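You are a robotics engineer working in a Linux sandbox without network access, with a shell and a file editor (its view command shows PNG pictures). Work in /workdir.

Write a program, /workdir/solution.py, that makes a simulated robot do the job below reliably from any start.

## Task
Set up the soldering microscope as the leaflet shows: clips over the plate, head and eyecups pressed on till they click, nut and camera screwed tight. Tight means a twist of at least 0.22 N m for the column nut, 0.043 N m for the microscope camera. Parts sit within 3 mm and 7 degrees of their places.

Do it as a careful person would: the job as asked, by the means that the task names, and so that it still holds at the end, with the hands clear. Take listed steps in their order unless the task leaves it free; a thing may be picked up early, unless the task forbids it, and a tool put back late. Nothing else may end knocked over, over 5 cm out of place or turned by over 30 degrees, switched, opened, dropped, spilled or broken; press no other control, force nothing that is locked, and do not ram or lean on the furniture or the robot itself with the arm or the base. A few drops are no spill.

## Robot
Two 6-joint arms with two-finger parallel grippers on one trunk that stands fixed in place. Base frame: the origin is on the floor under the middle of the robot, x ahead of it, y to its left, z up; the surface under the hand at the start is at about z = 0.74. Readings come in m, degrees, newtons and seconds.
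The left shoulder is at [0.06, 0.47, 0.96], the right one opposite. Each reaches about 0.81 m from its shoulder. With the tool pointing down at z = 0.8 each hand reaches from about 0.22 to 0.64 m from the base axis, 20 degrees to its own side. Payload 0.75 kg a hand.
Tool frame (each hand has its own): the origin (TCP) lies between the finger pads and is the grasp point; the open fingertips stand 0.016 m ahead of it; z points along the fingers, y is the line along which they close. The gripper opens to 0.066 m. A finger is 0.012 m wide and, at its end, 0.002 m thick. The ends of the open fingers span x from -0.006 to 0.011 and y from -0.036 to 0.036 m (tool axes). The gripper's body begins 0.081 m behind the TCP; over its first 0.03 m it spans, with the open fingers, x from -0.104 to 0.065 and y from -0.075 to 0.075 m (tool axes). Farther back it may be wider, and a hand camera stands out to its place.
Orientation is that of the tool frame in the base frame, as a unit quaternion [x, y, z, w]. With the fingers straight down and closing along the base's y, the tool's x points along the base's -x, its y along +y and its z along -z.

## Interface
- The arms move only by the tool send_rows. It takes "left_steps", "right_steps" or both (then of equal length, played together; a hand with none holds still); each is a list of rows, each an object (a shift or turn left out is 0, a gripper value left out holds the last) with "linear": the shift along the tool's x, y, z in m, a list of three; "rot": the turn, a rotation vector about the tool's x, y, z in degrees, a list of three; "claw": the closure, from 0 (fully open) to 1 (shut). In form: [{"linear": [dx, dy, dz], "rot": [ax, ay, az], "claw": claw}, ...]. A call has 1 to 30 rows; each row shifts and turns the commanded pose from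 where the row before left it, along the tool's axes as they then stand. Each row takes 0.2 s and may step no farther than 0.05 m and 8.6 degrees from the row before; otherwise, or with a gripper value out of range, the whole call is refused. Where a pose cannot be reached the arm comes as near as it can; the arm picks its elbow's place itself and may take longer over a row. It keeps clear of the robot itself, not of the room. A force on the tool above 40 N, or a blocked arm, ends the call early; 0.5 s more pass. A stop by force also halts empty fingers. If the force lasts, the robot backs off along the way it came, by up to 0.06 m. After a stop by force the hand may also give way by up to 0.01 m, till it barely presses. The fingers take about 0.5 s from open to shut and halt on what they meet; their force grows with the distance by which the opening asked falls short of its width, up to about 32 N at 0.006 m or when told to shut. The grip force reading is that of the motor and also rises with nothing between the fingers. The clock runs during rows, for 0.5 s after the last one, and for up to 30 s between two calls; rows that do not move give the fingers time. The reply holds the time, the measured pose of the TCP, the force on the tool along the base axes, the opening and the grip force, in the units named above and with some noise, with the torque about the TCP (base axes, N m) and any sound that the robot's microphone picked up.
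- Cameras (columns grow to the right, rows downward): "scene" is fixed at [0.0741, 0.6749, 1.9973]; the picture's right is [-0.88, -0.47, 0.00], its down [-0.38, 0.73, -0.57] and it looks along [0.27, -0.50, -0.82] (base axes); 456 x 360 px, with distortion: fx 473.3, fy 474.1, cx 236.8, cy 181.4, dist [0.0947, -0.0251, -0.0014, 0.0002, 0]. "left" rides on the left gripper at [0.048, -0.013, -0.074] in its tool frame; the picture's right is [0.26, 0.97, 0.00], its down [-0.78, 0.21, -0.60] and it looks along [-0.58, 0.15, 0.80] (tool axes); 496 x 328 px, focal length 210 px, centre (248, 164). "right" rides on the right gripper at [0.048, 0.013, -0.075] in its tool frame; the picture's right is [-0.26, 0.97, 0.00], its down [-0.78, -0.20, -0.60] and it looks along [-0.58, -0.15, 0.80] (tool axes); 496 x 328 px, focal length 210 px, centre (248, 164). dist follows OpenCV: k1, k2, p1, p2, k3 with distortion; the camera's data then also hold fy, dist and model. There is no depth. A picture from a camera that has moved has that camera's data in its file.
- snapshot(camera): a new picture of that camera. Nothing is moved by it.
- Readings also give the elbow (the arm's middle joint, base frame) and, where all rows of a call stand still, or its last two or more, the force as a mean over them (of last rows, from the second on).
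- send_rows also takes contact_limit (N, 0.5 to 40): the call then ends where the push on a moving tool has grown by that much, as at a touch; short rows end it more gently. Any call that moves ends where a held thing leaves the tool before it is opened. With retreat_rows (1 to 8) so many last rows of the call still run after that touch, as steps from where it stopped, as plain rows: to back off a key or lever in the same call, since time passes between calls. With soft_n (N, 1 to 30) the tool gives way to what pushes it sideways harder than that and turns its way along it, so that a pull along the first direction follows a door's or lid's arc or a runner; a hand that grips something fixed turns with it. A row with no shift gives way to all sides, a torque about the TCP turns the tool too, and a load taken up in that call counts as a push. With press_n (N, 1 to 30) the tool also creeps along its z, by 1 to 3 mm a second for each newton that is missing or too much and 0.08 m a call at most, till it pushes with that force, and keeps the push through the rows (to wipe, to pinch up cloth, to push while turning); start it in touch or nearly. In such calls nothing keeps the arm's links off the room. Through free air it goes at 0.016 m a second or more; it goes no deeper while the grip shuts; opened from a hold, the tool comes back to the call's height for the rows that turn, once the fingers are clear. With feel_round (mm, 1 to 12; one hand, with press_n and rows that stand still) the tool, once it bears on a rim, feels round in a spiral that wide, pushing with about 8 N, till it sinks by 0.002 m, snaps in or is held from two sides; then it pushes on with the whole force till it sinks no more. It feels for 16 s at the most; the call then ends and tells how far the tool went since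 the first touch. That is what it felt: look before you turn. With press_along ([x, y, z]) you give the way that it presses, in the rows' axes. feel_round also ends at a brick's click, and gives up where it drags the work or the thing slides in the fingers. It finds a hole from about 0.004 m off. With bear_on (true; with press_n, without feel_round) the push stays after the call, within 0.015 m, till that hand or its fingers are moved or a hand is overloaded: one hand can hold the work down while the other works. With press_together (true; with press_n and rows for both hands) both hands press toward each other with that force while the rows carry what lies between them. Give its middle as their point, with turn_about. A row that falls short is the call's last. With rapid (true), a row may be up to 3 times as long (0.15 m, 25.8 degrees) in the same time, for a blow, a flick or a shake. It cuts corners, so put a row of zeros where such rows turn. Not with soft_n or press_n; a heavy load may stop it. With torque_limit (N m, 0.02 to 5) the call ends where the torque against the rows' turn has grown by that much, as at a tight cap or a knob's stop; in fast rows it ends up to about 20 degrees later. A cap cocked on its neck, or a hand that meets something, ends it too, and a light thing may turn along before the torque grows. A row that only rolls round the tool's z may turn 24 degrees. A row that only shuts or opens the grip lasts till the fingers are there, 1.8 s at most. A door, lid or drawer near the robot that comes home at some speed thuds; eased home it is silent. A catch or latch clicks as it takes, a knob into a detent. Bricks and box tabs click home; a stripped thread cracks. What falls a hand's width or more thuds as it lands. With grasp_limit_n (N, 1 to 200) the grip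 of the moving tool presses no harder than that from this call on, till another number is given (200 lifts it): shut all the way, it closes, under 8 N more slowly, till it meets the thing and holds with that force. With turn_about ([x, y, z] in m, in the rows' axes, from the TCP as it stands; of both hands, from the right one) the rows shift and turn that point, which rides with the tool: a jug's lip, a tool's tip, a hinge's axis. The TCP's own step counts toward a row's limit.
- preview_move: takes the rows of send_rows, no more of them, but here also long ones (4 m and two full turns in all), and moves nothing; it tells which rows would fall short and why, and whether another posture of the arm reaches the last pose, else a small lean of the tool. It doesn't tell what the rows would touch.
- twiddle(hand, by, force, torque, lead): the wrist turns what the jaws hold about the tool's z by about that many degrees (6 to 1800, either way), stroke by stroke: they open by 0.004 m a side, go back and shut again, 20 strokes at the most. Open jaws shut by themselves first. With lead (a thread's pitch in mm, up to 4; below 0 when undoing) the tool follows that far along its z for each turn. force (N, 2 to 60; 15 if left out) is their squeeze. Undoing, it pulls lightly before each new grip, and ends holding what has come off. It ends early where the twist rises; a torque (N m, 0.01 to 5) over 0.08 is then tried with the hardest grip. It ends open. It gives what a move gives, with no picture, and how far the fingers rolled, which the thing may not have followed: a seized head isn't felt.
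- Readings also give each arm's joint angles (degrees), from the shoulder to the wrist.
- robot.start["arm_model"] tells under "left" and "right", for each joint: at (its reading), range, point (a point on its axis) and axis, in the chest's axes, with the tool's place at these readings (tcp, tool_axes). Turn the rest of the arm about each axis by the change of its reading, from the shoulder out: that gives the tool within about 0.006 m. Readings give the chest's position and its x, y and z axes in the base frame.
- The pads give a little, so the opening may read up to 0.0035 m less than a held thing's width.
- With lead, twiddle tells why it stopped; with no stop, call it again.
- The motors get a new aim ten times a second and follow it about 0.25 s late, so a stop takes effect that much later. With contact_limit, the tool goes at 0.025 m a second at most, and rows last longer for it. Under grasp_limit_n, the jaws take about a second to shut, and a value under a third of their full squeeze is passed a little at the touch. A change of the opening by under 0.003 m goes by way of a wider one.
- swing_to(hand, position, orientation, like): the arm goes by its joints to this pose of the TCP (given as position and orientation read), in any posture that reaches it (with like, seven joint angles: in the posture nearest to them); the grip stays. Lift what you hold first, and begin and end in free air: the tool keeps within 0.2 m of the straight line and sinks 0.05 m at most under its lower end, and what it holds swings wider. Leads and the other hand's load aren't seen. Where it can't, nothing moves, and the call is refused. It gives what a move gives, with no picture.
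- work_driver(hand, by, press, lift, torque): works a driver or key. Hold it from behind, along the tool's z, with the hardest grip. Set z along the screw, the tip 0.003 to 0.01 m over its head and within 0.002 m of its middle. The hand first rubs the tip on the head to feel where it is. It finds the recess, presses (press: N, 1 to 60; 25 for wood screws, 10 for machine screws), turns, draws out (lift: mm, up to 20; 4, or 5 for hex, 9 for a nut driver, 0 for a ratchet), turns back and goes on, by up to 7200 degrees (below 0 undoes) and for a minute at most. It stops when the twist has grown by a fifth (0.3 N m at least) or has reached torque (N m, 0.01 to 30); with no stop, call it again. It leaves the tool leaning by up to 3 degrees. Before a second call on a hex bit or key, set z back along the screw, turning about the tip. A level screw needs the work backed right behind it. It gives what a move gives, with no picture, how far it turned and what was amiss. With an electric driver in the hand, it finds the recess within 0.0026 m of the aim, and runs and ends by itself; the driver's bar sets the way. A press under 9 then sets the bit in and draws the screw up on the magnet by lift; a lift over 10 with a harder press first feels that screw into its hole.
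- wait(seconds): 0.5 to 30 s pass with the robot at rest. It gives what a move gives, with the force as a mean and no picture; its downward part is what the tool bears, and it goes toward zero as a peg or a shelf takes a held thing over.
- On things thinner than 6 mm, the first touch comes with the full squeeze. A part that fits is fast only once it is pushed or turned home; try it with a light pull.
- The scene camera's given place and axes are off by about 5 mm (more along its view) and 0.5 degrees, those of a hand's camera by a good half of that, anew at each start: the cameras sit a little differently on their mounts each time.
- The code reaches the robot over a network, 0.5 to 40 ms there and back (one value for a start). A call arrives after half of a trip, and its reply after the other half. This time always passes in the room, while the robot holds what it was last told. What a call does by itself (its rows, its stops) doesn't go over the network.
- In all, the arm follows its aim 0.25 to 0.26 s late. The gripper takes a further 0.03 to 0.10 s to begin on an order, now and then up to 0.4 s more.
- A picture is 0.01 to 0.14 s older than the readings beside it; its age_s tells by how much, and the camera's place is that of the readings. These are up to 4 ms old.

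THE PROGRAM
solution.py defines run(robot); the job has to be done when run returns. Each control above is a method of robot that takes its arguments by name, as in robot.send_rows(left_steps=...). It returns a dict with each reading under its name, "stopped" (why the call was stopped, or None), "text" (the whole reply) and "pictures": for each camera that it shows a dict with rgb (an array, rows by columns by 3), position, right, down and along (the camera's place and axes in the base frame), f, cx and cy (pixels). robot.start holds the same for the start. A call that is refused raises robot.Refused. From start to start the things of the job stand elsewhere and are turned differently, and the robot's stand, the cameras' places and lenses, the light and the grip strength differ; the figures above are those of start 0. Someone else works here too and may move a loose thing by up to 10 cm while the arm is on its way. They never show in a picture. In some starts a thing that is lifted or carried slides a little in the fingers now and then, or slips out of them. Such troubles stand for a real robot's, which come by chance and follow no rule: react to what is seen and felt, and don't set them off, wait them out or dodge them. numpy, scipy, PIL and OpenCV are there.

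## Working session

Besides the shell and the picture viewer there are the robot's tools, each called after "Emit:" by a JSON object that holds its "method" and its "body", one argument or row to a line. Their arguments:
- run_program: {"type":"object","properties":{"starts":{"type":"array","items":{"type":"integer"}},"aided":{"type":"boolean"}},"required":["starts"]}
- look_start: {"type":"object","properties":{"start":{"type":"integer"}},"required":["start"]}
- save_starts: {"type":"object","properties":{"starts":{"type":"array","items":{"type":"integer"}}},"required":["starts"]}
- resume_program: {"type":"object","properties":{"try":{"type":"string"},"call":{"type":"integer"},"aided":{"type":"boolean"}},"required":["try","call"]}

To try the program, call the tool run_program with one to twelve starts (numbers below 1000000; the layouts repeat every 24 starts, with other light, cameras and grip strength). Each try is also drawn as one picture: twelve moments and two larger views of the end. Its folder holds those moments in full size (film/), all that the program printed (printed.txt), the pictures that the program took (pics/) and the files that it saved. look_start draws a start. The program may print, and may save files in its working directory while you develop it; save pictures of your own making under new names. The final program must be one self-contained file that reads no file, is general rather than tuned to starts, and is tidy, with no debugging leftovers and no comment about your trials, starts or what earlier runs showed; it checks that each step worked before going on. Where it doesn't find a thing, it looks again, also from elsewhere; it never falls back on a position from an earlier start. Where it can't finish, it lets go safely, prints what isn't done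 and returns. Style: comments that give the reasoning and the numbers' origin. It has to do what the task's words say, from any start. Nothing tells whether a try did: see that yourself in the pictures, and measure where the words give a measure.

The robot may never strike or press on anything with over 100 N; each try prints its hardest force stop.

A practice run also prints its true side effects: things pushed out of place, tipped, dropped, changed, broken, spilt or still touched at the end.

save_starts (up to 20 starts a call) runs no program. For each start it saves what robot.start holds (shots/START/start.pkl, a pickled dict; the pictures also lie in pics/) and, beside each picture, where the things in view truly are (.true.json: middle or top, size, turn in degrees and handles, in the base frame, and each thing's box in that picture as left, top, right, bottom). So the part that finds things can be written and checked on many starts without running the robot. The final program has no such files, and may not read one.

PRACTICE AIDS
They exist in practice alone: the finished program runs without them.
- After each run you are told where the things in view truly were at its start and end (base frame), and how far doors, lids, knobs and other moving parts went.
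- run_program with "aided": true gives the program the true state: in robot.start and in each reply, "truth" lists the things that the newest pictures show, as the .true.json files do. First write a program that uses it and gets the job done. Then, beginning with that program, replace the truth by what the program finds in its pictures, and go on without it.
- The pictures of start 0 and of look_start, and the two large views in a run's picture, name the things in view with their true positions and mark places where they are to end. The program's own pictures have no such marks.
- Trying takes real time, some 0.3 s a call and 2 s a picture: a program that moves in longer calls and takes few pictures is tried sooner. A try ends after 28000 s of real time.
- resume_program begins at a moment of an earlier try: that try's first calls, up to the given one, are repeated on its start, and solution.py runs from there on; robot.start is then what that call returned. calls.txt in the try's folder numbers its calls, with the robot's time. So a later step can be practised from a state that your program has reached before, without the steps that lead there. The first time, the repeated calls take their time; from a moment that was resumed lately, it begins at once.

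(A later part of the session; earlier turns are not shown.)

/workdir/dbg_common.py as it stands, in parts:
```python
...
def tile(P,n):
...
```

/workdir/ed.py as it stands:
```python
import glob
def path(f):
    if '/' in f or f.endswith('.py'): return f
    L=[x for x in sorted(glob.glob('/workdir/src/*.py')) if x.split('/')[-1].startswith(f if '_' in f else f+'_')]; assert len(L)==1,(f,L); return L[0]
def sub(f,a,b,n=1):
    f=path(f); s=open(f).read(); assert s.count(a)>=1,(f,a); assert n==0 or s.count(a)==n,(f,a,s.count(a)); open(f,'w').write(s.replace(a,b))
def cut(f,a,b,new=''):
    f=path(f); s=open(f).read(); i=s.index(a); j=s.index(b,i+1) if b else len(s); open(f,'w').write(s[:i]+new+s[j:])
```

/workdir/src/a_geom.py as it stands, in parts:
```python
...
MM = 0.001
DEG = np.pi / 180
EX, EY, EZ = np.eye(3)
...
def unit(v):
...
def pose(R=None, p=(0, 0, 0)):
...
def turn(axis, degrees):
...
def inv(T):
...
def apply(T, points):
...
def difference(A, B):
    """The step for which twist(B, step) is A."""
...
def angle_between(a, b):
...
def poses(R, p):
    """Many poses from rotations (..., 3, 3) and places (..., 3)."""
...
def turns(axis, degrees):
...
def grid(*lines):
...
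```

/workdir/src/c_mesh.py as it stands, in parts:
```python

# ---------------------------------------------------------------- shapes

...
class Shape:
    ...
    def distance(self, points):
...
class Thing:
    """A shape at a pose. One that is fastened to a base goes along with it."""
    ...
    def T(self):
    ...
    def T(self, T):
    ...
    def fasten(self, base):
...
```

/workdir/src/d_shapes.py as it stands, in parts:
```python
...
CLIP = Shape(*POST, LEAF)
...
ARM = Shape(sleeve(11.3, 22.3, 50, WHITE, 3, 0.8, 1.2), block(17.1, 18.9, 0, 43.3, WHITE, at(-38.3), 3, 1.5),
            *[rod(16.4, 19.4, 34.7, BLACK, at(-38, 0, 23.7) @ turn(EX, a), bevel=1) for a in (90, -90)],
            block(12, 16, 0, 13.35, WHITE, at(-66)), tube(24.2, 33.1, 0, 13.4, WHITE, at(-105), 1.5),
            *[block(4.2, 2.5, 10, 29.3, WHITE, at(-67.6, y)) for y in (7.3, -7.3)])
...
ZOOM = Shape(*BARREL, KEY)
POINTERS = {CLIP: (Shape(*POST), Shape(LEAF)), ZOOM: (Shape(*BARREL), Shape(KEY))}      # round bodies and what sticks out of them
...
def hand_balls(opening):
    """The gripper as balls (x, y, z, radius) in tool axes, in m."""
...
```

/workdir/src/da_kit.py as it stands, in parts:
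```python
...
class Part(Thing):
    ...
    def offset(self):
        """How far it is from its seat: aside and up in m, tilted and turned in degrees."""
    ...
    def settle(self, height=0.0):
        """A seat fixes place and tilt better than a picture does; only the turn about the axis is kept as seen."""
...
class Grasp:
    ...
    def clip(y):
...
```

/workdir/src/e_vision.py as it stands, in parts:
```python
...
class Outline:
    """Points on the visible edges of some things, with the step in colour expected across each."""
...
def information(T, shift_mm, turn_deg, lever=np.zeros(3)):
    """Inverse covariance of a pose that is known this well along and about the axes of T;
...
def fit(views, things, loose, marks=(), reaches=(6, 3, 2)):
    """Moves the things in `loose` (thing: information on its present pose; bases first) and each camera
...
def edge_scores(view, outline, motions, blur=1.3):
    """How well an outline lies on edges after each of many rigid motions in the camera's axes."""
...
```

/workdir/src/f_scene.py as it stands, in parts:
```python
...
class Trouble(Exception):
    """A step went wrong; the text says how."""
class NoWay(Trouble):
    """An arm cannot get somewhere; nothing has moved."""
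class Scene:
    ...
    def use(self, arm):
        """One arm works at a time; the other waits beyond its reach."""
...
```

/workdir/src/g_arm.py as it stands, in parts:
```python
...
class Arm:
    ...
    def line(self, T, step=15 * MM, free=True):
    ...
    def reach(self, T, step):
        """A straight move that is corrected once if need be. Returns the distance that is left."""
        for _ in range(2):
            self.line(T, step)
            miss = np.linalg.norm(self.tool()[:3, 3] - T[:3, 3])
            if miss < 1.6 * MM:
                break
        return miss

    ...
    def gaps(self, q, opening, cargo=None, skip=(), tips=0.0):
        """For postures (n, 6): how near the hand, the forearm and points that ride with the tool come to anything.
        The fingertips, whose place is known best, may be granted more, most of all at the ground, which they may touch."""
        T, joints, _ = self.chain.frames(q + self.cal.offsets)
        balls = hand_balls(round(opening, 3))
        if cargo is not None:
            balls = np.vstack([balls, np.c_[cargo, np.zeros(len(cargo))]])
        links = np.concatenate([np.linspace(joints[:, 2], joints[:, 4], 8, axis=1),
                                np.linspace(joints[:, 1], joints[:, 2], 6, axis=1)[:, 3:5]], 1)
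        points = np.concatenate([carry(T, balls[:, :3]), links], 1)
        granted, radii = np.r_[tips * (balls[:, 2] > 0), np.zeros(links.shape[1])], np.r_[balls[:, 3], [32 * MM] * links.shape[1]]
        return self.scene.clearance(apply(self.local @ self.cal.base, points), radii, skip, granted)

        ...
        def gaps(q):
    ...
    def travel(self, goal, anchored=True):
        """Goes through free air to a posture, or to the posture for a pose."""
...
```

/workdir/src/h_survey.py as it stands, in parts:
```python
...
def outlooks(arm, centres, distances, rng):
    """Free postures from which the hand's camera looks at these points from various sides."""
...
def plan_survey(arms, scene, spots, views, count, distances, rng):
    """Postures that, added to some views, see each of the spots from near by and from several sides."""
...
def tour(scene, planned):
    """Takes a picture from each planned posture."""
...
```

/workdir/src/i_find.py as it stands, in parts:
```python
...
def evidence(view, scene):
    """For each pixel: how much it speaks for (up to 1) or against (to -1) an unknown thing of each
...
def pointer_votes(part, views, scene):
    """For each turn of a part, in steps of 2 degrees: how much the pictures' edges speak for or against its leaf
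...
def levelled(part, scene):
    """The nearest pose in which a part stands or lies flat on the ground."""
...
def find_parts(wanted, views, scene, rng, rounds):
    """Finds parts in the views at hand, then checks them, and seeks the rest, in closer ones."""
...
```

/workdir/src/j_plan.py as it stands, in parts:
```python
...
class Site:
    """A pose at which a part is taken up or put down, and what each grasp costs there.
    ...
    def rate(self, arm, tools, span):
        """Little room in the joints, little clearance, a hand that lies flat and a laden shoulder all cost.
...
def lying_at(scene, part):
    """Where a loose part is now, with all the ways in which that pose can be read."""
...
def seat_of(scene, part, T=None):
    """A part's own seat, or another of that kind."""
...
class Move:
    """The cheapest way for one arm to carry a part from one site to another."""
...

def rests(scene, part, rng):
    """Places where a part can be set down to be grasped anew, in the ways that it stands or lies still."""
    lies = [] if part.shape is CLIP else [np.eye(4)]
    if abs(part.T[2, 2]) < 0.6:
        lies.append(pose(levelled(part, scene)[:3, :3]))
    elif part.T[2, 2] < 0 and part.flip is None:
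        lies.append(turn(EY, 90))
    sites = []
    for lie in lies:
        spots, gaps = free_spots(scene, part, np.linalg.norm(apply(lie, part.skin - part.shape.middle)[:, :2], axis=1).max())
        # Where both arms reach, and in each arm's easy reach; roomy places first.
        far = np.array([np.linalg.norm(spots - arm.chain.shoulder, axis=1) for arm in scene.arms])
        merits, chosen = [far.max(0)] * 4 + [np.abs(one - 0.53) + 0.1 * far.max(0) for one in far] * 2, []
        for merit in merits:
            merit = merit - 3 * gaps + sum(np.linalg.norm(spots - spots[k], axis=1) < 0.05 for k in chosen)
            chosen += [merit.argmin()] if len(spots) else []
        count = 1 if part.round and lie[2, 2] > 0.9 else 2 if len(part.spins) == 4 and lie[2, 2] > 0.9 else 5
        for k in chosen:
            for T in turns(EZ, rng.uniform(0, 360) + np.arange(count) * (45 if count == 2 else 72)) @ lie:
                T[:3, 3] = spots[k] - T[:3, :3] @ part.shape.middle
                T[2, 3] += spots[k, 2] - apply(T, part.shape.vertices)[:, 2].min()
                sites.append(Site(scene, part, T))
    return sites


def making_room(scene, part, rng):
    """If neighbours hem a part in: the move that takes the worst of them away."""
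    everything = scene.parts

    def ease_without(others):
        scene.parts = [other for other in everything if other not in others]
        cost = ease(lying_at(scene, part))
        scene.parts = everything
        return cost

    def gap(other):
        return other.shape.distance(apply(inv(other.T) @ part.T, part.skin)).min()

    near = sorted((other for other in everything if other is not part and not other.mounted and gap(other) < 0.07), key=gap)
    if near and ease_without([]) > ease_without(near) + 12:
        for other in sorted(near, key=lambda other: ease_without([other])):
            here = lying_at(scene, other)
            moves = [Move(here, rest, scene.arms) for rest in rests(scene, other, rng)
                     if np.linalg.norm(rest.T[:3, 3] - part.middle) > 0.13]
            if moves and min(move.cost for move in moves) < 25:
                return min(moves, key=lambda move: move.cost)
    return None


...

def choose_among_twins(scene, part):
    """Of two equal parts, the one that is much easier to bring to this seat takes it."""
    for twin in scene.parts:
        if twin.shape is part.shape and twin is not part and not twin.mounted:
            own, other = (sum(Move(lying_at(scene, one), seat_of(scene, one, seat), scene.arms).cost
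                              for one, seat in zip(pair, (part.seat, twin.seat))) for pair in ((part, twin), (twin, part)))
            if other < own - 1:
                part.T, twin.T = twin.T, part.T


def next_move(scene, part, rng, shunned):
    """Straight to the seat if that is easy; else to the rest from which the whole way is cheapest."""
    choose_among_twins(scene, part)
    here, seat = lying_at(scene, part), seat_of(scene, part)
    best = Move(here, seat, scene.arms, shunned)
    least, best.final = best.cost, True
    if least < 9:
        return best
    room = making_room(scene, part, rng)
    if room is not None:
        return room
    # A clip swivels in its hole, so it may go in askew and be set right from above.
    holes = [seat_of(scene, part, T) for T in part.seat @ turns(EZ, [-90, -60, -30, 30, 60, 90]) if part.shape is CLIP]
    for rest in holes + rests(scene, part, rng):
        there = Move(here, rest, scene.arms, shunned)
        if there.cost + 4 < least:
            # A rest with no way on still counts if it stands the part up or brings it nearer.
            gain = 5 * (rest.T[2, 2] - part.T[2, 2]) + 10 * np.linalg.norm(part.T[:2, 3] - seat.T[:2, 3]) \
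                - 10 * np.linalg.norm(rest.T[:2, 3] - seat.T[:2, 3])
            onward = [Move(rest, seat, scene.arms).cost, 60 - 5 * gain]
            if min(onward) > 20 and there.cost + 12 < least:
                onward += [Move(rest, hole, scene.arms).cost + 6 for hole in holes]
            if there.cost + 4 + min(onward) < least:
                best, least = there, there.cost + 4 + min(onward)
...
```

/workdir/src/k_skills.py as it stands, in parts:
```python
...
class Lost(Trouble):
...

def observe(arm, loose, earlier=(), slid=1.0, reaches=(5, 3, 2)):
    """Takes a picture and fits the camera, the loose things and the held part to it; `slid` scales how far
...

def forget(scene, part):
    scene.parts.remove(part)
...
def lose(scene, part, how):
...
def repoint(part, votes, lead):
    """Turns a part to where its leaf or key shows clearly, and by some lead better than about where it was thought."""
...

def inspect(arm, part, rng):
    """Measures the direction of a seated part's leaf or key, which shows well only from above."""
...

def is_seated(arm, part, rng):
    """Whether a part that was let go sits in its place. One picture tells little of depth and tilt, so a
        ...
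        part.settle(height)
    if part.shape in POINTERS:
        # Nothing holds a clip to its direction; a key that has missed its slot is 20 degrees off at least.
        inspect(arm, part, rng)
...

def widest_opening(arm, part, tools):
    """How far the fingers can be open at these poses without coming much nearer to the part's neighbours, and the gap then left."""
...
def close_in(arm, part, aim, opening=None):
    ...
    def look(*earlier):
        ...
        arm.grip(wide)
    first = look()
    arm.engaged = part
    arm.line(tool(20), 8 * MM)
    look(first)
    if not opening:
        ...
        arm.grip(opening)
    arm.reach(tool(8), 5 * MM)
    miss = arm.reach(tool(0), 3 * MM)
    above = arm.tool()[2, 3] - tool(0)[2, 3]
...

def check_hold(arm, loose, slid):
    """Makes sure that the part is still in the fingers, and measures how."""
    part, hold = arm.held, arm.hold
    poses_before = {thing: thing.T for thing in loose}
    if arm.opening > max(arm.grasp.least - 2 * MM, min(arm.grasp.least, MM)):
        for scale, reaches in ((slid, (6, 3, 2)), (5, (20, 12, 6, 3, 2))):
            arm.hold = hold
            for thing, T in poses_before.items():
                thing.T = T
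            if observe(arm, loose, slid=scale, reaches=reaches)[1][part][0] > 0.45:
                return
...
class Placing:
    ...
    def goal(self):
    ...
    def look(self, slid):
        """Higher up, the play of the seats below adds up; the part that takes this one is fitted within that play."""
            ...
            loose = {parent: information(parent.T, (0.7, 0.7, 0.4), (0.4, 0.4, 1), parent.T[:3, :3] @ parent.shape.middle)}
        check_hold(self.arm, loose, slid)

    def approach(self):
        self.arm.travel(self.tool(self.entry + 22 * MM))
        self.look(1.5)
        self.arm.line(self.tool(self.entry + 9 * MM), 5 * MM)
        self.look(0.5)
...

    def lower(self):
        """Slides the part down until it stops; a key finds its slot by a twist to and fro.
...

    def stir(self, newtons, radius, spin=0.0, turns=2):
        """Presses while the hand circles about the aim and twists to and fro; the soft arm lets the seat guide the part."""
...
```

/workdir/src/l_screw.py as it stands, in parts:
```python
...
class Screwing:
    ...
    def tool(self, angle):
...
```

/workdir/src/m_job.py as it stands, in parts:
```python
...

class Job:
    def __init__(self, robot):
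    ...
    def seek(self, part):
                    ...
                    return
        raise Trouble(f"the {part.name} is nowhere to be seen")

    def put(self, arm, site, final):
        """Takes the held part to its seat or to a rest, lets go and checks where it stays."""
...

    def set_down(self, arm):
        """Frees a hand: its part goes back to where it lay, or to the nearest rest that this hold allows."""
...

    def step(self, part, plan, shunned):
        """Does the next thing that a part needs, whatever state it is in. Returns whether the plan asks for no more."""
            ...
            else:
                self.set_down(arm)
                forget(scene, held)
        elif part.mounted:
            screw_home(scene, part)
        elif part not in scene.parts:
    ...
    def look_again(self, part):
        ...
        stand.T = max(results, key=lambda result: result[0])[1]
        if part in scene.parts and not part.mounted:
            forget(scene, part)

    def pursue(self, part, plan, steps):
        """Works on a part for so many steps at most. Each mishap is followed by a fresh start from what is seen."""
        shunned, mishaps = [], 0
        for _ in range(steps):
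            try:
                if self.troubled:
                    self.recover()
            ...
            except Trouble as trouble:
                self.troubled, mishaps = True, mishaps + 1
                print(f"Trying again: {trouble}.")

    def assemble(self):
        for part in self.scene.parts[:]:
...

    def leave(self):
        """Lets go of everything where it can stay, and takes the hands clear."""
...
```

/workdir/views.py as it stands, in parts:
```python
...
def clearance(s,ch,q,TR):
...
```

```bash
cd /workdir; grep -h "POINT stage clip" runs/05[2347]*/log.txt | awk '{print $7}' | sort -n | head -12 | tr '\n' ' '; cat > e.py <<'E'
from ed import *
# ---- held part
cut('k_sk','def observe(','def forget(','''def measure_hold(arm, view, slid):
    """Fits the held part to a picture; `slid` scales how far it may have moved in the fingers. Unless that fit convinces,
    others begin farther off; the less likely their pose, the more of the part's edges they must find."""
    part, in_hand = arm.held, Thing(arm.held.shape, inv(arm.cal.mount) @ arm.hold)
    before, pinch = in_hand.T, inv(arm.cal.mount) @ pose(None, apply(arm.hold, arm.grasp.pinch))
    things, units = [thing for thing in arm.scene.things if thing is not part], np.repeat([MM, DEG], 3)
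    # The pads fix it across them, and it turns most easily about the line between them.
    doubt = np.array([slid, 0.4, slid, 0.5 + 0.7 * slid, 2.5 * slid, 0.5 + 0.7 * slid])
    if part.shape is CLIP and abs(unit(in_hand.middle) @ before[:3, 2]) < 0.3:
        in_hand.shape = POINTERS[CLIP][0]       # edge on, the leaf blurs into a line too thick for it
    view.near.append(in_hand)

    def judged(T, reaches):
        in_hand.T = T
        prior = information(pinch, doubt[:3], doubt[3:], T[:3, :3] @ arm.grasp.pinch)
        share, count = fit([view], things, {in_hand: prior}, (), reaches)[in_hand]
        off = difference(inv(pinch) @ in_hand.T @ inv(before) @ pinch, np.eye(4)) / (doubt * units)
        return (share - 0.3) * count / (count + 30) - 0.04 * np.log1p(off @ off), (share, count), in_hand.T

    results = [judged(before, (4, 2, 2))]
    for pitch in (0, -10, 10, -22, 22) if results[0][1][0] < 0.75 else ():
        in_hand.T = pinch @ turn(EY, pitch) @ inv(pinch) @ before
        outline, steps = Outline(view, things, [in_hand], most=100), arm.rng.normal(size=(300, 6)) * [2, 0.5, 2, 2.5, 4, 2.5] * units
        motions = pinch @ poses(Rotation.from_rotvec(steps[:, 3:]).as_matrix(), steps[:, :3]) @ inv(pinch)
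        if len(outline.uv) >= 10:
            results.append(judged(motions[edge_scores(view, outline, motions).argmax()] @ in_hand.T, (3, 2)))
    _, found, in_hand.T = max(results, key=lambda result: result[0])
    in_hand.shape, arm.hold = part.shape, arm.cal.mount @ in_hand.T
    return found


def observe(arm, loose, earlier=(), slid=1.0, reaches=(5, 3, 2)):
    """Takes a picture and fits the held part, the camera and the loose things to it.
    Returns the view and the share of edges found of each thing."""
    scene, view, part = arm.scene, arm.look(), arm.held
    info, view.info = view.info / 2, None
    found = {} if part is None else {part: measure_hold(arm, view, slid)}
    # Work shifts the stand on the board and swings the focus arm on its column, each with all that it bears.
    bases = {scene.stand: information(scene.stand.T, (0.3, 0.3, 0.01), (0.01, 0.01, 0.15))}
    bases.update({thing: information(thing.T, 0.05, (0.03, 0.03, 0.3)) for thing in scene.parts if thing.shape is ARM and thing.mounted})
    view.info, marks = info, scene.marks + [thing for thing in scene.parts if thing.mounted]
    found.update(fit([*earlier, view], [thing for thing in scene.things if thing is not part], {**bases, **loose}, marks, reaches))
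    arm.local = view.T @ inv(arm.cal.tool(view.q) @ arm.cal.mount)
    if part is not None:
        part.T = arm.tool() @ arm.hold
    return view, found


def check_ground(scene, view, part):
    """Others move things here. A patch near the work that no known part explains ends the step, unless it was
    looked into before. Shadows make dark patches of up to 4 cm2, and glare white ones of up to 20."""
    votes, depth = evidence(view, scene)
    for colour, least in enumerate([22e-4] + [6e-4] * 6):
        rows, columns = np.nonzero(cv2.morphologyEx(np.uint8((votes[..., colour] > 0.5) & (depth > 0)), cv2.MORPH_OPEN, np.ones((9, 9))))
        points = apply(view.T, view.rays(np.c_[columns, rows]) * depth[rows, columns, None])
        near = np.linalg.norm((points - part.middle)[:, :2], axis=1) < 0.11
        for spot in scene.looked_into + scene.unexplained:
            near &= np.linalg.norm(points - spot, axis=1) > 0.06
        if ((depth[rows, columns][near] / view.f) ** 2).sum() > least:
            scene.unexplained.append(points[near].mean(0))
            raise Trouble(f"something has been put beside the {part.name}")


''')
cut('k_sk','def check_hold(','# ------','''def check_hold(arm, loose, slid):
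    """Makes sure that the part is still in the fingers, and measures how. Returns the view."""
    part = arm.held
    if arm.opening <= max(arm.grasp.least - 2 * MM, min(arm.grasp.least, MM)):
        arm.held = arm.engaged = None
        raise lose(arm.scene, part, "slipped out of the fingers")
    return observe(arm, loose, slid=slid, reaches=(6, 3, 2))[0]


''')
sub('k_sk','        check_hold(self.arm, loose, slid)\n','        return check_hold(self.arm, loose, slid)\n')
sub('k_sk','''        self.look(1.5)
        self.arm.line(self.tool(self.entry + 9 * MM), 5 * MM)''','''        view = self.look(1.5)
        if not self.final:
            check_ground(self.arm.scene, view, self.part)
        self.arm.line(self.tool(self.entry + 9 * MM), 5 * MM)''')
sub('k_sk','''    first = look()
    arm.engaged''','''    first = look()
    if not part.mounted:
        check_ground(arm.scene, first, part)
    arm.engaged''')
sub('k_sk','''    arm.reach(tool(8), 5 * MM)
''','''    if arm.reach(tool(8), 5 * MM) > 5 * MM:
        raise Trouble(f"something bars the way to the {part.name}")
''')
sub('g_arm','"""A straight move that is corrected once if need be. Returns the distance that is left."""','"""A straight move that is corrected once, unless it was blocked. Returns the distance that is left."""')
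sub('g_arm','            if miss < 1.6 * MM:\n','            if not 1.6 * MM < miss < 6 * MM:\n')
sub('f_sc','''whose place is known
''','''whose place is known
        self.unexplained, self.looked_into = [], []                     # spots where a picture showed something unknown
''')
# ---- lowering
cut('k_sk','    def lower(self):','    def stir(','''    def find_slot(self):
        """A key that the fingers hide may be some degrees off. It meets its slot's rim 5.6 mm up
        and has 3 degrees of play, so it is tapped there in smaller steps, farther and farther to both sides."""
        for spin in sorted(np.arange(-9, 10) * 2.2, key=abs):
            for height in (9.5 * MM, 0.5 * MM):
                self.arm.line(self.tool(height, spin=spin), 3 * MM, free=False)
            if self.height < 3.5 * MM:
                self.arm.hold = self.arm.hold @ turn(EZ, -spin)
                return
        raise Trouble(f"the key of the {self.part.name} does not find its slot")

    def lower(self):
        """Slides the part down until it stops. At a rest the fingertips may meet the ground a few mm before the part does.
        One that was pressed beside its seat has swung aside in the fingers."""
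        arm, near_enough = self.arm, np.clip(self.entry / 5, 2 * MM, 4 * MM) if self.final else 5 * MM
        if self.height > self.short + 14 * MM:
            arm.line(self.tool(self.short + 9 * MM), 8 * MM, free=False)
        if self.final and self.part.shape is ZOOM:
            self.look(0.7)
            self.find_slot()
        arm.line(self.tool(self.short - 3 * MM), 3 * MM, free=False)
        for attempt in range(4):
            self.look(1)
            if self.site.exact and angle_between(self.part.T[:3, 2], self.goal[:3, 2]) > 13:
                break
            if self.height < self.short + near_enough:
                return
            self.stir(3 + attempt, (1 + attempt) * MM, 0 if self.part.round else 3 + attempt)
            arm.line(self.tool(max(self.height - 9 * MM, self.short - 3 * MM)), 3 * MM, free=False)
        raise Trouble(f"the {self.part.name} sticks")

''')
# ---- inspection
cut('k_sk','def inspect(','def is_seated','''def points_right(arm, part, rng):
    """Measures the direction of a seated part's leaf or key, which shows well only from above. Nothing holds
    a clip to its direction, and its leaf must show; a key may be hidden, and beside its slot it is 20 degrees off at least."""
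    scene, spot = arm.scene, apply(part.T, POINTERS[part.shape][1].middle)
    q = outlooks(arm, np.tile(spot, (1500, 1)), rng.uniform(0.11, 0.17, 1500), rng)
    q = q[arm.gaps(q, arm.opening) > 18 * MM]
    rays = unit((arm.cal.tool(q) @ arm.cal.mount)[:, :3, 3] - spot)
    in_view = scene.clearance(spot + rays[:, None] * np.arange(12, 100, 8)[:, None] * MM, 0) > 2 * MM
    merit, votes = in_view + rays[:, 2] - 0.1 * np.abs(q - arm.q).max(1), np.zeros(180)
    for _ in range(min(4, len(q))):
        best = merit.argmax()
        merit -= (rays @ rays[best]) ** 30
        try:
            arm.travel(q[best])
        except NoWay:
            continue
        votes += pointer_votes(part, [observe(arm, {})[0]], scene)
        if votes.max() > 0.4:
            break
    repoint(part, votes, -1)
    if abs(part.offset()[3]) > (3.5 if part.shape is CLIP else 12) or part.shape is CLIP and votes.max() < 0.28 and votes[0] < 0:
        part.fasten(None)
    else:
        part.settle()
    return part.mounted


''')
cut('k_sk','    if part.shape in POINTERS:\n','def widest_opening','''    return part.shape not in POINTERS or points_right(arm, part, rng)


''')
# ---- twins
cut('j_p','def choose_among_twins','def next_move','''def choose_among_twins(scene, part):
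    """Of two equal parts, the one that is in a seat's way takes that seat; else each takes the one that is easier for it."""
    def cost(one, seat):
        in_the_way = one.shape.distance(apply(inv(one.T) @ seat, one.skin)).min() < 3 * MM
        return min(Move(lying_at(scene, one), seat_of(scene, one, seat), scene.arms).cost, 50) - 200 * in_the_way

    for twin in scene.parts:
        if twin.shape is part.shape and twin is not part and not twin.mounted:
            if cost(twin, part.seat) + cost(part, twin.seat) < cost(part, part.seat) + cost(twin, twin.seat) - 1:
                part.T, twin.T = twin.T, part.T


''')
# ---- rests
sub('j_p','''def rests(scene, part, rng):
    """Places where a part can be set down to be grasped anew, in the ways that it stands or lies still."""
    lies = [] if part.shape is CLIP else [np.eye(4)]
    if abs(part.T[2, 2]) < 0.6:
        lies.append(pose(levelled(part, scene)[:3, :3]))
    elif part.T[2, 2] < 0 and part.flip is None:
        lies.append(turn(EY, 90))
    sites = []
    for lie in lies:
''','''def steady_lies(scene, part):
    """The ways in which a part stands or lies still, as far as they are of use from where it is."""
    if part.shape is CLIP:                      # on its head and its leaf's end
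        lies = turn(EY, 90) @ turns(EZ, [86, -86])
        return [lie for lie in lies if abs(part.T[2, 1]) < 0.8 or lie[2, 1] * part.T[2, 1] > 0]
    if abs(part.T[2, 2]) < 0.6:
        return [np.eye(4), pose(levelled(part, scene)[:3, :3])]
    return [np.eye(4), turn(EY, 90)] if part.T[2, 2] < 0 and part.flip is None else [np.eye(4)]


def rests(scene, part, rng, lies=None, raised=0.0):
    """Places where a part can be set down to be grasped anew."""
    sites = []
    for lie in lies or steady_lies(scene, part):
''')
sub('j_p',"T[2, 3] += spots[k, 2] - apply(","T[2, 3] += spots[k, 2] + raised - apply(")
sub('j_p','def making_room(','''def release_site(scene, arm, rng):
    """Where a hand gets rid of its part: back where that lay, or at the nearest rest that the hold allows.
    If it allows none, then just above the bench, with the part as low as the hand can hold it."""
    part = arm.held
    fingers = apply(inv(arm.hold), hand_balls(arm.grasp.span)[:, :3])

    def lowest(lie, points):
        return apply(lie, points - part.shape.middle)[:, 2].min()

    def options():
        yield [Site(scene, part, arm.source, entry=14 * MM, exact=True)] * (arm.retried < 4) + rests(scene, part, rng)
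        lies = turns(EY, range(135, 226, 15)) @ pose(arm.hold[:3, :3])
        for lie in sorted(lies, key=lambda lie: -lowest(lie, np.vstack([part.skin, fingers]))):
            yield rests(scene, part, rng, [lie], max(lowest(lie, part.skin) - lowest(lie, fingers), 0) + 2 * MM)

    for sites in options():
        costs = np.array([site.rate(arm, site.T @ site.variants @ inv(arm.hold), arm.grasp.span).min()
                          + 10 * np.linalg.norm(site.T[:3, 3] - part.middle) + rng.random() for site in sites])
        if (costs < np.inf).any():
            return sites[costs.argmin()]
    raise NoWay(f"there is no room to set the {part.name} down")


def making_room(''')
cut('m_job','    def set_down(','    def step(','')
sub('m_job','self.set_down(arm)','self.put(arm, release_site(self.scene, arm, self.rng), False)',0)
sub('m_job','''release_site(self.scene, arm, self.rng), False)
                forget''','''release_site(scene, arm, self.rng), False)
                forget''')
sub('m_job','''        elif part.mounted:
            screw_home''','''        elif scene.unexplained:
            self.look_into(scene.unexplained.pop())
        elif part.mounted:
            screw_home''')
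sub('m_job','    def put(self','''    def look_into(self, spot):
        """Finds out which of the parts that lay within 10 cm of a spot has come there."""
        scene = self.scene
        scene.looked_into.append(spot)
        near = [part for part in scene.parts if not part.mounted and np.linalg.norm((part.middle - spot)[:2]) < 0.13 + part.shape.radius]
        places = np.vstack([spot + grid((-.03, .03), (-.03, .03), [.02]), *[part.middle for part in near]])
        views = tour(scene, plan_survey(scene.arms, scene, places, [], 6, (0.2, 0.32), self.rng))
        find_parts(near + [part for part in scene.kit if part not in scene.parts], views, scene, self.rng, 3)

    def put(self''')
sub('m_job','''        if part in scene.parts and not part.mounted:
            forget(scene, part)
''','''        if part in scene.parts and not part.mounted:
            forget(scene, part)
''')
sub('m_job','raise Trouble(f"the {part.name} is nowhere to be seen")','raise Missing(f"the {part.name} is nowhere to be seen")')
sub('m_job','class Job:','''class Missing(Trouble):
    """A search of the whole bench has not found a part."""


class Job:''')
sub('m_job','''        shunned, mishaps = [], 0
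        for _ in range(steps):
            try:''','''        shunned, mishaps = [], 0
        while steps > 0:
            steps -= 1
            try:''')
sub('m_job','''                self.troubled, mishaps = True, mishaps + 1
''','''                self.troubled, mishaps = True, mishaps + 1
                steps -= 6 * isinstance(trouble, Missing)           # such a search takes as long as seven other steps
''')
cut('m_job','    def assemble(self):','    def leave(','''    def mount(self, part):
        self.pursue(part, next_move, 30)
        if not part.done:
            raise Trouble(f"the {part.name} cannot be brought to its place")
        # Setting one clip may have swung the other.
        for other in self.scene.parts[:]:
            if part.shape is other.shape is CLIP and other is not part and other.done and self.reviews < 4:
                self.reviews += 1
                self.pursue(other, self.review, 3)
                if not other.done:
                    self.mount(other)

    def review(self, scene, clip, rng, _):
        clip.done = points_right(scene.use(clip.put_by), clip, rng)

    def assemble(self):
        for part in self.scene.parts[:]:
            self.pursue(part, fetching, 6)
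        for part in self.scene.kit:
            self.mount(part)

''')
E
python e.py; grep -n "class Thing" -A32 src/c_mesh.py
```

```text
cpu cpu cpu cpu cpu cpu cpu cpu cpu cpu cpu cpu 143:class Thing:
144-    """A shape at a pose. One that is fastened to a base goes along with it."""
145-
146-    def __init__(self, shape, T, name=""):
147-        self.shape, self.name, self.base, self.T = shape, name, None, T
148-
149-    @property
150-    def T(self):
151-        return self.own if self.base is None else self.base.T @ self.own
152-
153-    @T.setter
154-    def T(self, T):
155-        self.own = T if self.base is None else inv(self.base.T) @ T
156-
157-    def fasten(self, base):
158-        self.base, self.T = base, self.T
159-
160-    @property
161-    def middle(self):
162-        return apply(self.T, self.shape.middle)
163-
164-    def bounds(self):
165-        half = np.abs(self.T[:3, :3]) @ self.shape.half
166-        return self.middle - half, self.middle + half
```

```bash
cd /workdir; ls; wc -l src/*; cat src/m_job*
```

```text
__pycache__
an.py
ba0.py
ba1.py
ba2.py
ba_state0.pkl
ba_state1.pkl
ba_state2.pkl
ba_state3.pkl
build.sh
cams.pkl
chk_kin.py
crop.py
crops.py
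dbg.py
dbg_common.py
dims.json
e.py
e1.py
e2.py
e3.py
e4.py
e5.py
e6.py
ed.py
est.py
geo.py
go.sh
held_clip.pkl
held_rest.pkl
lg.sh
lib.py
lib0.py
lib1.py
loadsv.py
mkheld.py
o1.txt
o2.txt
off.py
old
pics
plot.py
rect.py
res.sh
rs.py
runs
shapes_t.py
shots
solution.py
src
start0
strange.pkl
sv
t1.py
t10.py
t11.py
t12.py
t13.py
t14.py
t15.py
t16.py
t17.py
t18.py
t19.py
t2.py
t20.py
t21.py
t22.py
t23.py
t24.py
t25.py
t26.py
t27.py
t28.py
t29.py
t29b.py
t3.py
t30.py
t31.py
t32.py
t33.py
t34.py
t35.py
t36.py
t37.py
t38.py
t39.py
t4.py
t40.py
t41.py
t42.py
t43.py
t44.py
t45.py
t46.py
t47.py
t48.py
t49.py
t5.py
t50.py
t51.py
t52.py
t53.py
t54.py
t55.py
t56.py
t57.py
t58.py
t59.py
t6.py
t60.py
t61.py
t62.py
t7.py
t8.py
t9.py
tr.py
v
vh.py
view.py
views.py
vo.py
x1.py
x2.py
x3.py
x4.py
x5.py
x6.py
   110 src/a_geom.py
    89 src/b_kin.py
   166 src/c_mesh.py
    90 src/d_shapes.py
   136 src/da_kit.py
   282 src/e_vision.py
    72 src/f_scene.py
   397 src/g_arm.py
   192 src/h_survey.py
   278 src/i_find.py
   238 src/j_plan.py
   427 src/k_skills.py
   121 src/l_screw.py
   211 src/m_job.py
  2809 total


# ---------------------------------------------------------------- the job

class Missing(Trouble):
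    """A search of the whole bench has not found a part."""


class Job:
    def __init__(self, robot):
        self.robot, self.rng, self.troubled = robot, np.random.default_rng(0), False
        self.scene = scene = Scene(np.round(robot.start["chest position"], 2))
        scene.arms = [Arm(robot, side, scene) for side in ("left", "right")]

    def survey(self):
        """Finds stand and parts; a part that is missed now is sought when its turn comes."""
        for last in (False, False, True):
            try:
                return find_parts(self.scene.kit, first_survey(self.robot, self.scene, self.rng), self.scene, self.rng, 4)
            except Trouble as trouble:
                if last:
                    raise
                print(f"Looking again: {trouble}.")

    def found_in_seat(self, part):
        """A part that was lost at its seat may have stayed in it, or on its rim."""
        scene, last, results = self.scene, part.T, []
        turned = turn(EZ, heading((inv(part.seat) @ last)[:, 0]))
        tried = [last] + [part.seat @ shift(z=height) @ turned for height in (0, part.short or 6 * MM, min(part.entry, 25 * MM))]
        scene.parts.append(part)
        views = tour(scene, plan_survey(scene.arms, scene, apply(tried[1], part.skin[::16]), [], 3, (0.16, 0.24), self.rng))
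        for part.T in tried:
            doubt = information(part.T, 2, (5, 5, 10), part.T[:3, :3] @ part.shape.middle)
            results.append((fit(views, scene.things, {part: doubt}, (), (7, 4, 2, 2))[part][0], part.T))
        share, part.T = max(results, key=lambda result: result[0])
        if share < 0.45:
            scene.parts.remove(part)
            part.T = last
        return part in scene.parts

    def seek(self, part):
        """Looks for a part round the place where it was last seen, then over the whole bench."""
        scene, spots = self.scene, bench_spots(self.scene)
        near = spots[np.linalg.norm((spots - part.middle)[:, :2], axis=1) < 0.14]
        for arm in scene.arms:
            if arm.opening < arm.WIDEST - 3 * MM:
                arm.grip(arm.WIDEST)
        aside, up, _, _ = part.offset()
        if aside < 25 * MM and -10 * MM < up < part.entry + 40 * MM and self.found_in_seat(part):
            return
        for places, count, rounds in ((near, 5, 2), (spots, 16, 4)):
            if len(places):
                views = tour(scene, plan_survey(scene.arms, scene, places, [], count, (0.2, 0.32), self.rng))
                if find_parts([part], views, scene, self.rng, rounds):
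                    return
        raise Missing(f"the {part.name} is nowhere to be seen")

    def look_into(self, spot):
        """Finds out which of the parts that lay within 10 cm of a spot has come there."""
        scene = self.scene
        scene.looked_into.append(spot)
        near = [part for part in scene.parts if not part.mounted and np.linalg.norm((part.middle - spot)[:2]) < 0.13 + part.shape.radius]
        places = np.vstack([spot + grid((-.03, .03), (-.03, .03), [.02]), *[part.middle for part in near]])
        views = tour(scene, plan_survey(scene.arms, scene, places, [], 6, (0.2, 0.32), self.rng))
        find_parts(near + [part for part in scene.kit if part not in scene.parts], views, scene, self.rng, 3)

    def put(self, arm, site, final):
        """Takes the held part to its seat or to a rest, lets go and checks where it stays."""
        part, placing = arm.held, Placing(arm, site, final)
        placing.approach()
        if final and part.catch:
            placing.click()
        else:
            if site.exact:
                placing.enter()
            placing.lower()
        withdraw(arm)
        if not final:
            locate(arm, part)
        elif is_seated(arm, part, self.rng):
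            part.done = not part.tight
        else:
            raise Trouble(f"the {part.name} is not in its place")

    def step(self, part, plan, shunned):
        """Does the next thing that a part needs, whatever state it is in. Returns whether the plan asks for no more."""
        scene = self.scene
        arm = next((arm for arm in scene.arms if arm.held is not None), None)
        if part.clicked:
            scene.parts = [other for other in scene.parts if other is not part] + [part]
            part.settle()
            part.done = True
        elif arm is not None:
            # After a mishap the same hold gets one more try; then the part is set down and looked at afresh.
            held, arm.retried = arm.held, arm.retried + 1
            if held is part and arm.retried == 1 and arm.bound_for_seat:
                self.put(arm, seat_of(scene, part), True)
            else:
                self.put(arm, release_site(scene, arm, self.rng), False)
                forget(scene, held)
        elif scene.unexplained:
            self.look_into(scene.unexplained.pop())
        elif part.mounted:
            screw_home(scene, part)
        elif part not in scene.parts:
            self.seek(part)
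        else:
            move = plan(scene, part, self.rng, shunned)
            if move is None:
                return True
            shunned.append((move.arm, move.grasp))
            move.part.T, move.arm.bound_for_seat = move.part.T @ move.taken, move.final
            take(scene.use(move.arm), move.part, move.grasp)
            self.put(move.arm, move.target, move.final)
            shunned.clear()
        return part.done

    def recover(self):
        """Brings both hands into free air, and finds out whether they still hold what they did."""
        scene = self.scene
        for arm in sorted(scene.arms, key=lambda arm: arm.opening < 35 * MM):
            if arm.held is not None and not arm.held.clicked:
                arm.call(self.robot.wait, seconds=1)
                try:
                    check_hold(arm, {}, 2)
                    lift_clear(arm)
                except Lost:
                    arm.grip(arm.WIDEST / 2)
            elif arm.engaged is not None:
                withdraw(arm)

    def look_again(self, part):
        """After repeated mishaps nothing is taken for granted: the stand may have slid, and a loose part is sought anew."""
        scene, stand = self.scene, self.scene.stand
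        if any(arm.held is not None for arm in scene.arms):
            return
        views = tour(scene, plan_survey(scene.arms, scene, apply(stand.T, grid((-.09, .09), (-.07, .07), [.02])), [], 4,
                                        (0.26, 0.33), self.rng))
        for view in views:
            view.arm.expect(view)
        marks, results, before = scene.marks + [other for other in scene.parts if other.mounted], [], stand.T
        for reaches in ((5, 3, 2), (28, 16, 8, 4, 2)):
            stand.T = before
            found = fit(views, scene.things, {stand: information(before, (15, 15, 0.01), (0.01, 0.01, 8))}, marks, reaches)
            results.append((found[stand][0], stand.T))
        stand.T = max(results, key=lambda result: result[0])[1]
        if part in scene.parts and not part.mounted:
            forget(scene, part)

    def pursue(self, part, plan, steps):
        """Works on a part for so many steps at most. Each mishap is followed by a fresh start from what is seen."""
        shunned, mishaps = [], 0
        while steps > 0:
            steps -= 1
            try:
                if self.troubled:
                    self.recover()
                    if mishaps and mishaps % 3 == 0:
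                        self.look_again(part)
                self.troubled = False
                if self.step(part, plan, shunned):
                    return
            except Trouble as trouble:
                self.troubled, mishaps = True, mishaps + 1
                steps -= 6 * isinstance(trouble, Missing)           # such a search takes as long as seven other steps
                print(f"Trying again: {trouble}.")

    def mount(self, part):
        self.pursue(part, next_move, 30)
        if not part.done:
            raise Trouble(f"the {part.name} cannot be brought to its place")
        # Setting one clip may have swung the other.
        for other in self.scene.parts[:]:
            if part.shape is other.shape is CLIP and other is not part and other.done and self.reviews < 4:
                self.reviews += 1
                self.pursue(other, self.review, 3)
                if not other.done:
                    self.mount(other)

    def review(self, scene, clip, rng, _):
        clip.done = points_right(scene.use(clip.put_by), clip, rng)

    def assemble(self):
        for part in self.scene.parts[:]:
            self.pursue(part, fetching, 6)
        for part in self.scene.kit:
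            self.mount(part)

    def leave(self):
        """Lets go of everything where it can stay, and takes the hands clear."""
        for _ in range(4):
            try:
                self.recover()
                for arm in self.scene.arms:
                    if arm.held is not None:
                        self.put(arm, release_site(self.scene, arm, self.rng), False)
                return self.scene.use(None)
            except Trouble as trouble:
                print(f"While leaving: {trouble}.")


def run(robot):
    job = Job(robot)
    try:
        job.survey()
        job.assemble()
    except Trouble as trouble:
        print(f"Giving up: {trouble}.")
    job.leave()
    left = [part.name for part in job.scene.kit if not part.done]
    print("Not done: " + ", ".join(left) + "." if left else "The microscope is set up.")
```

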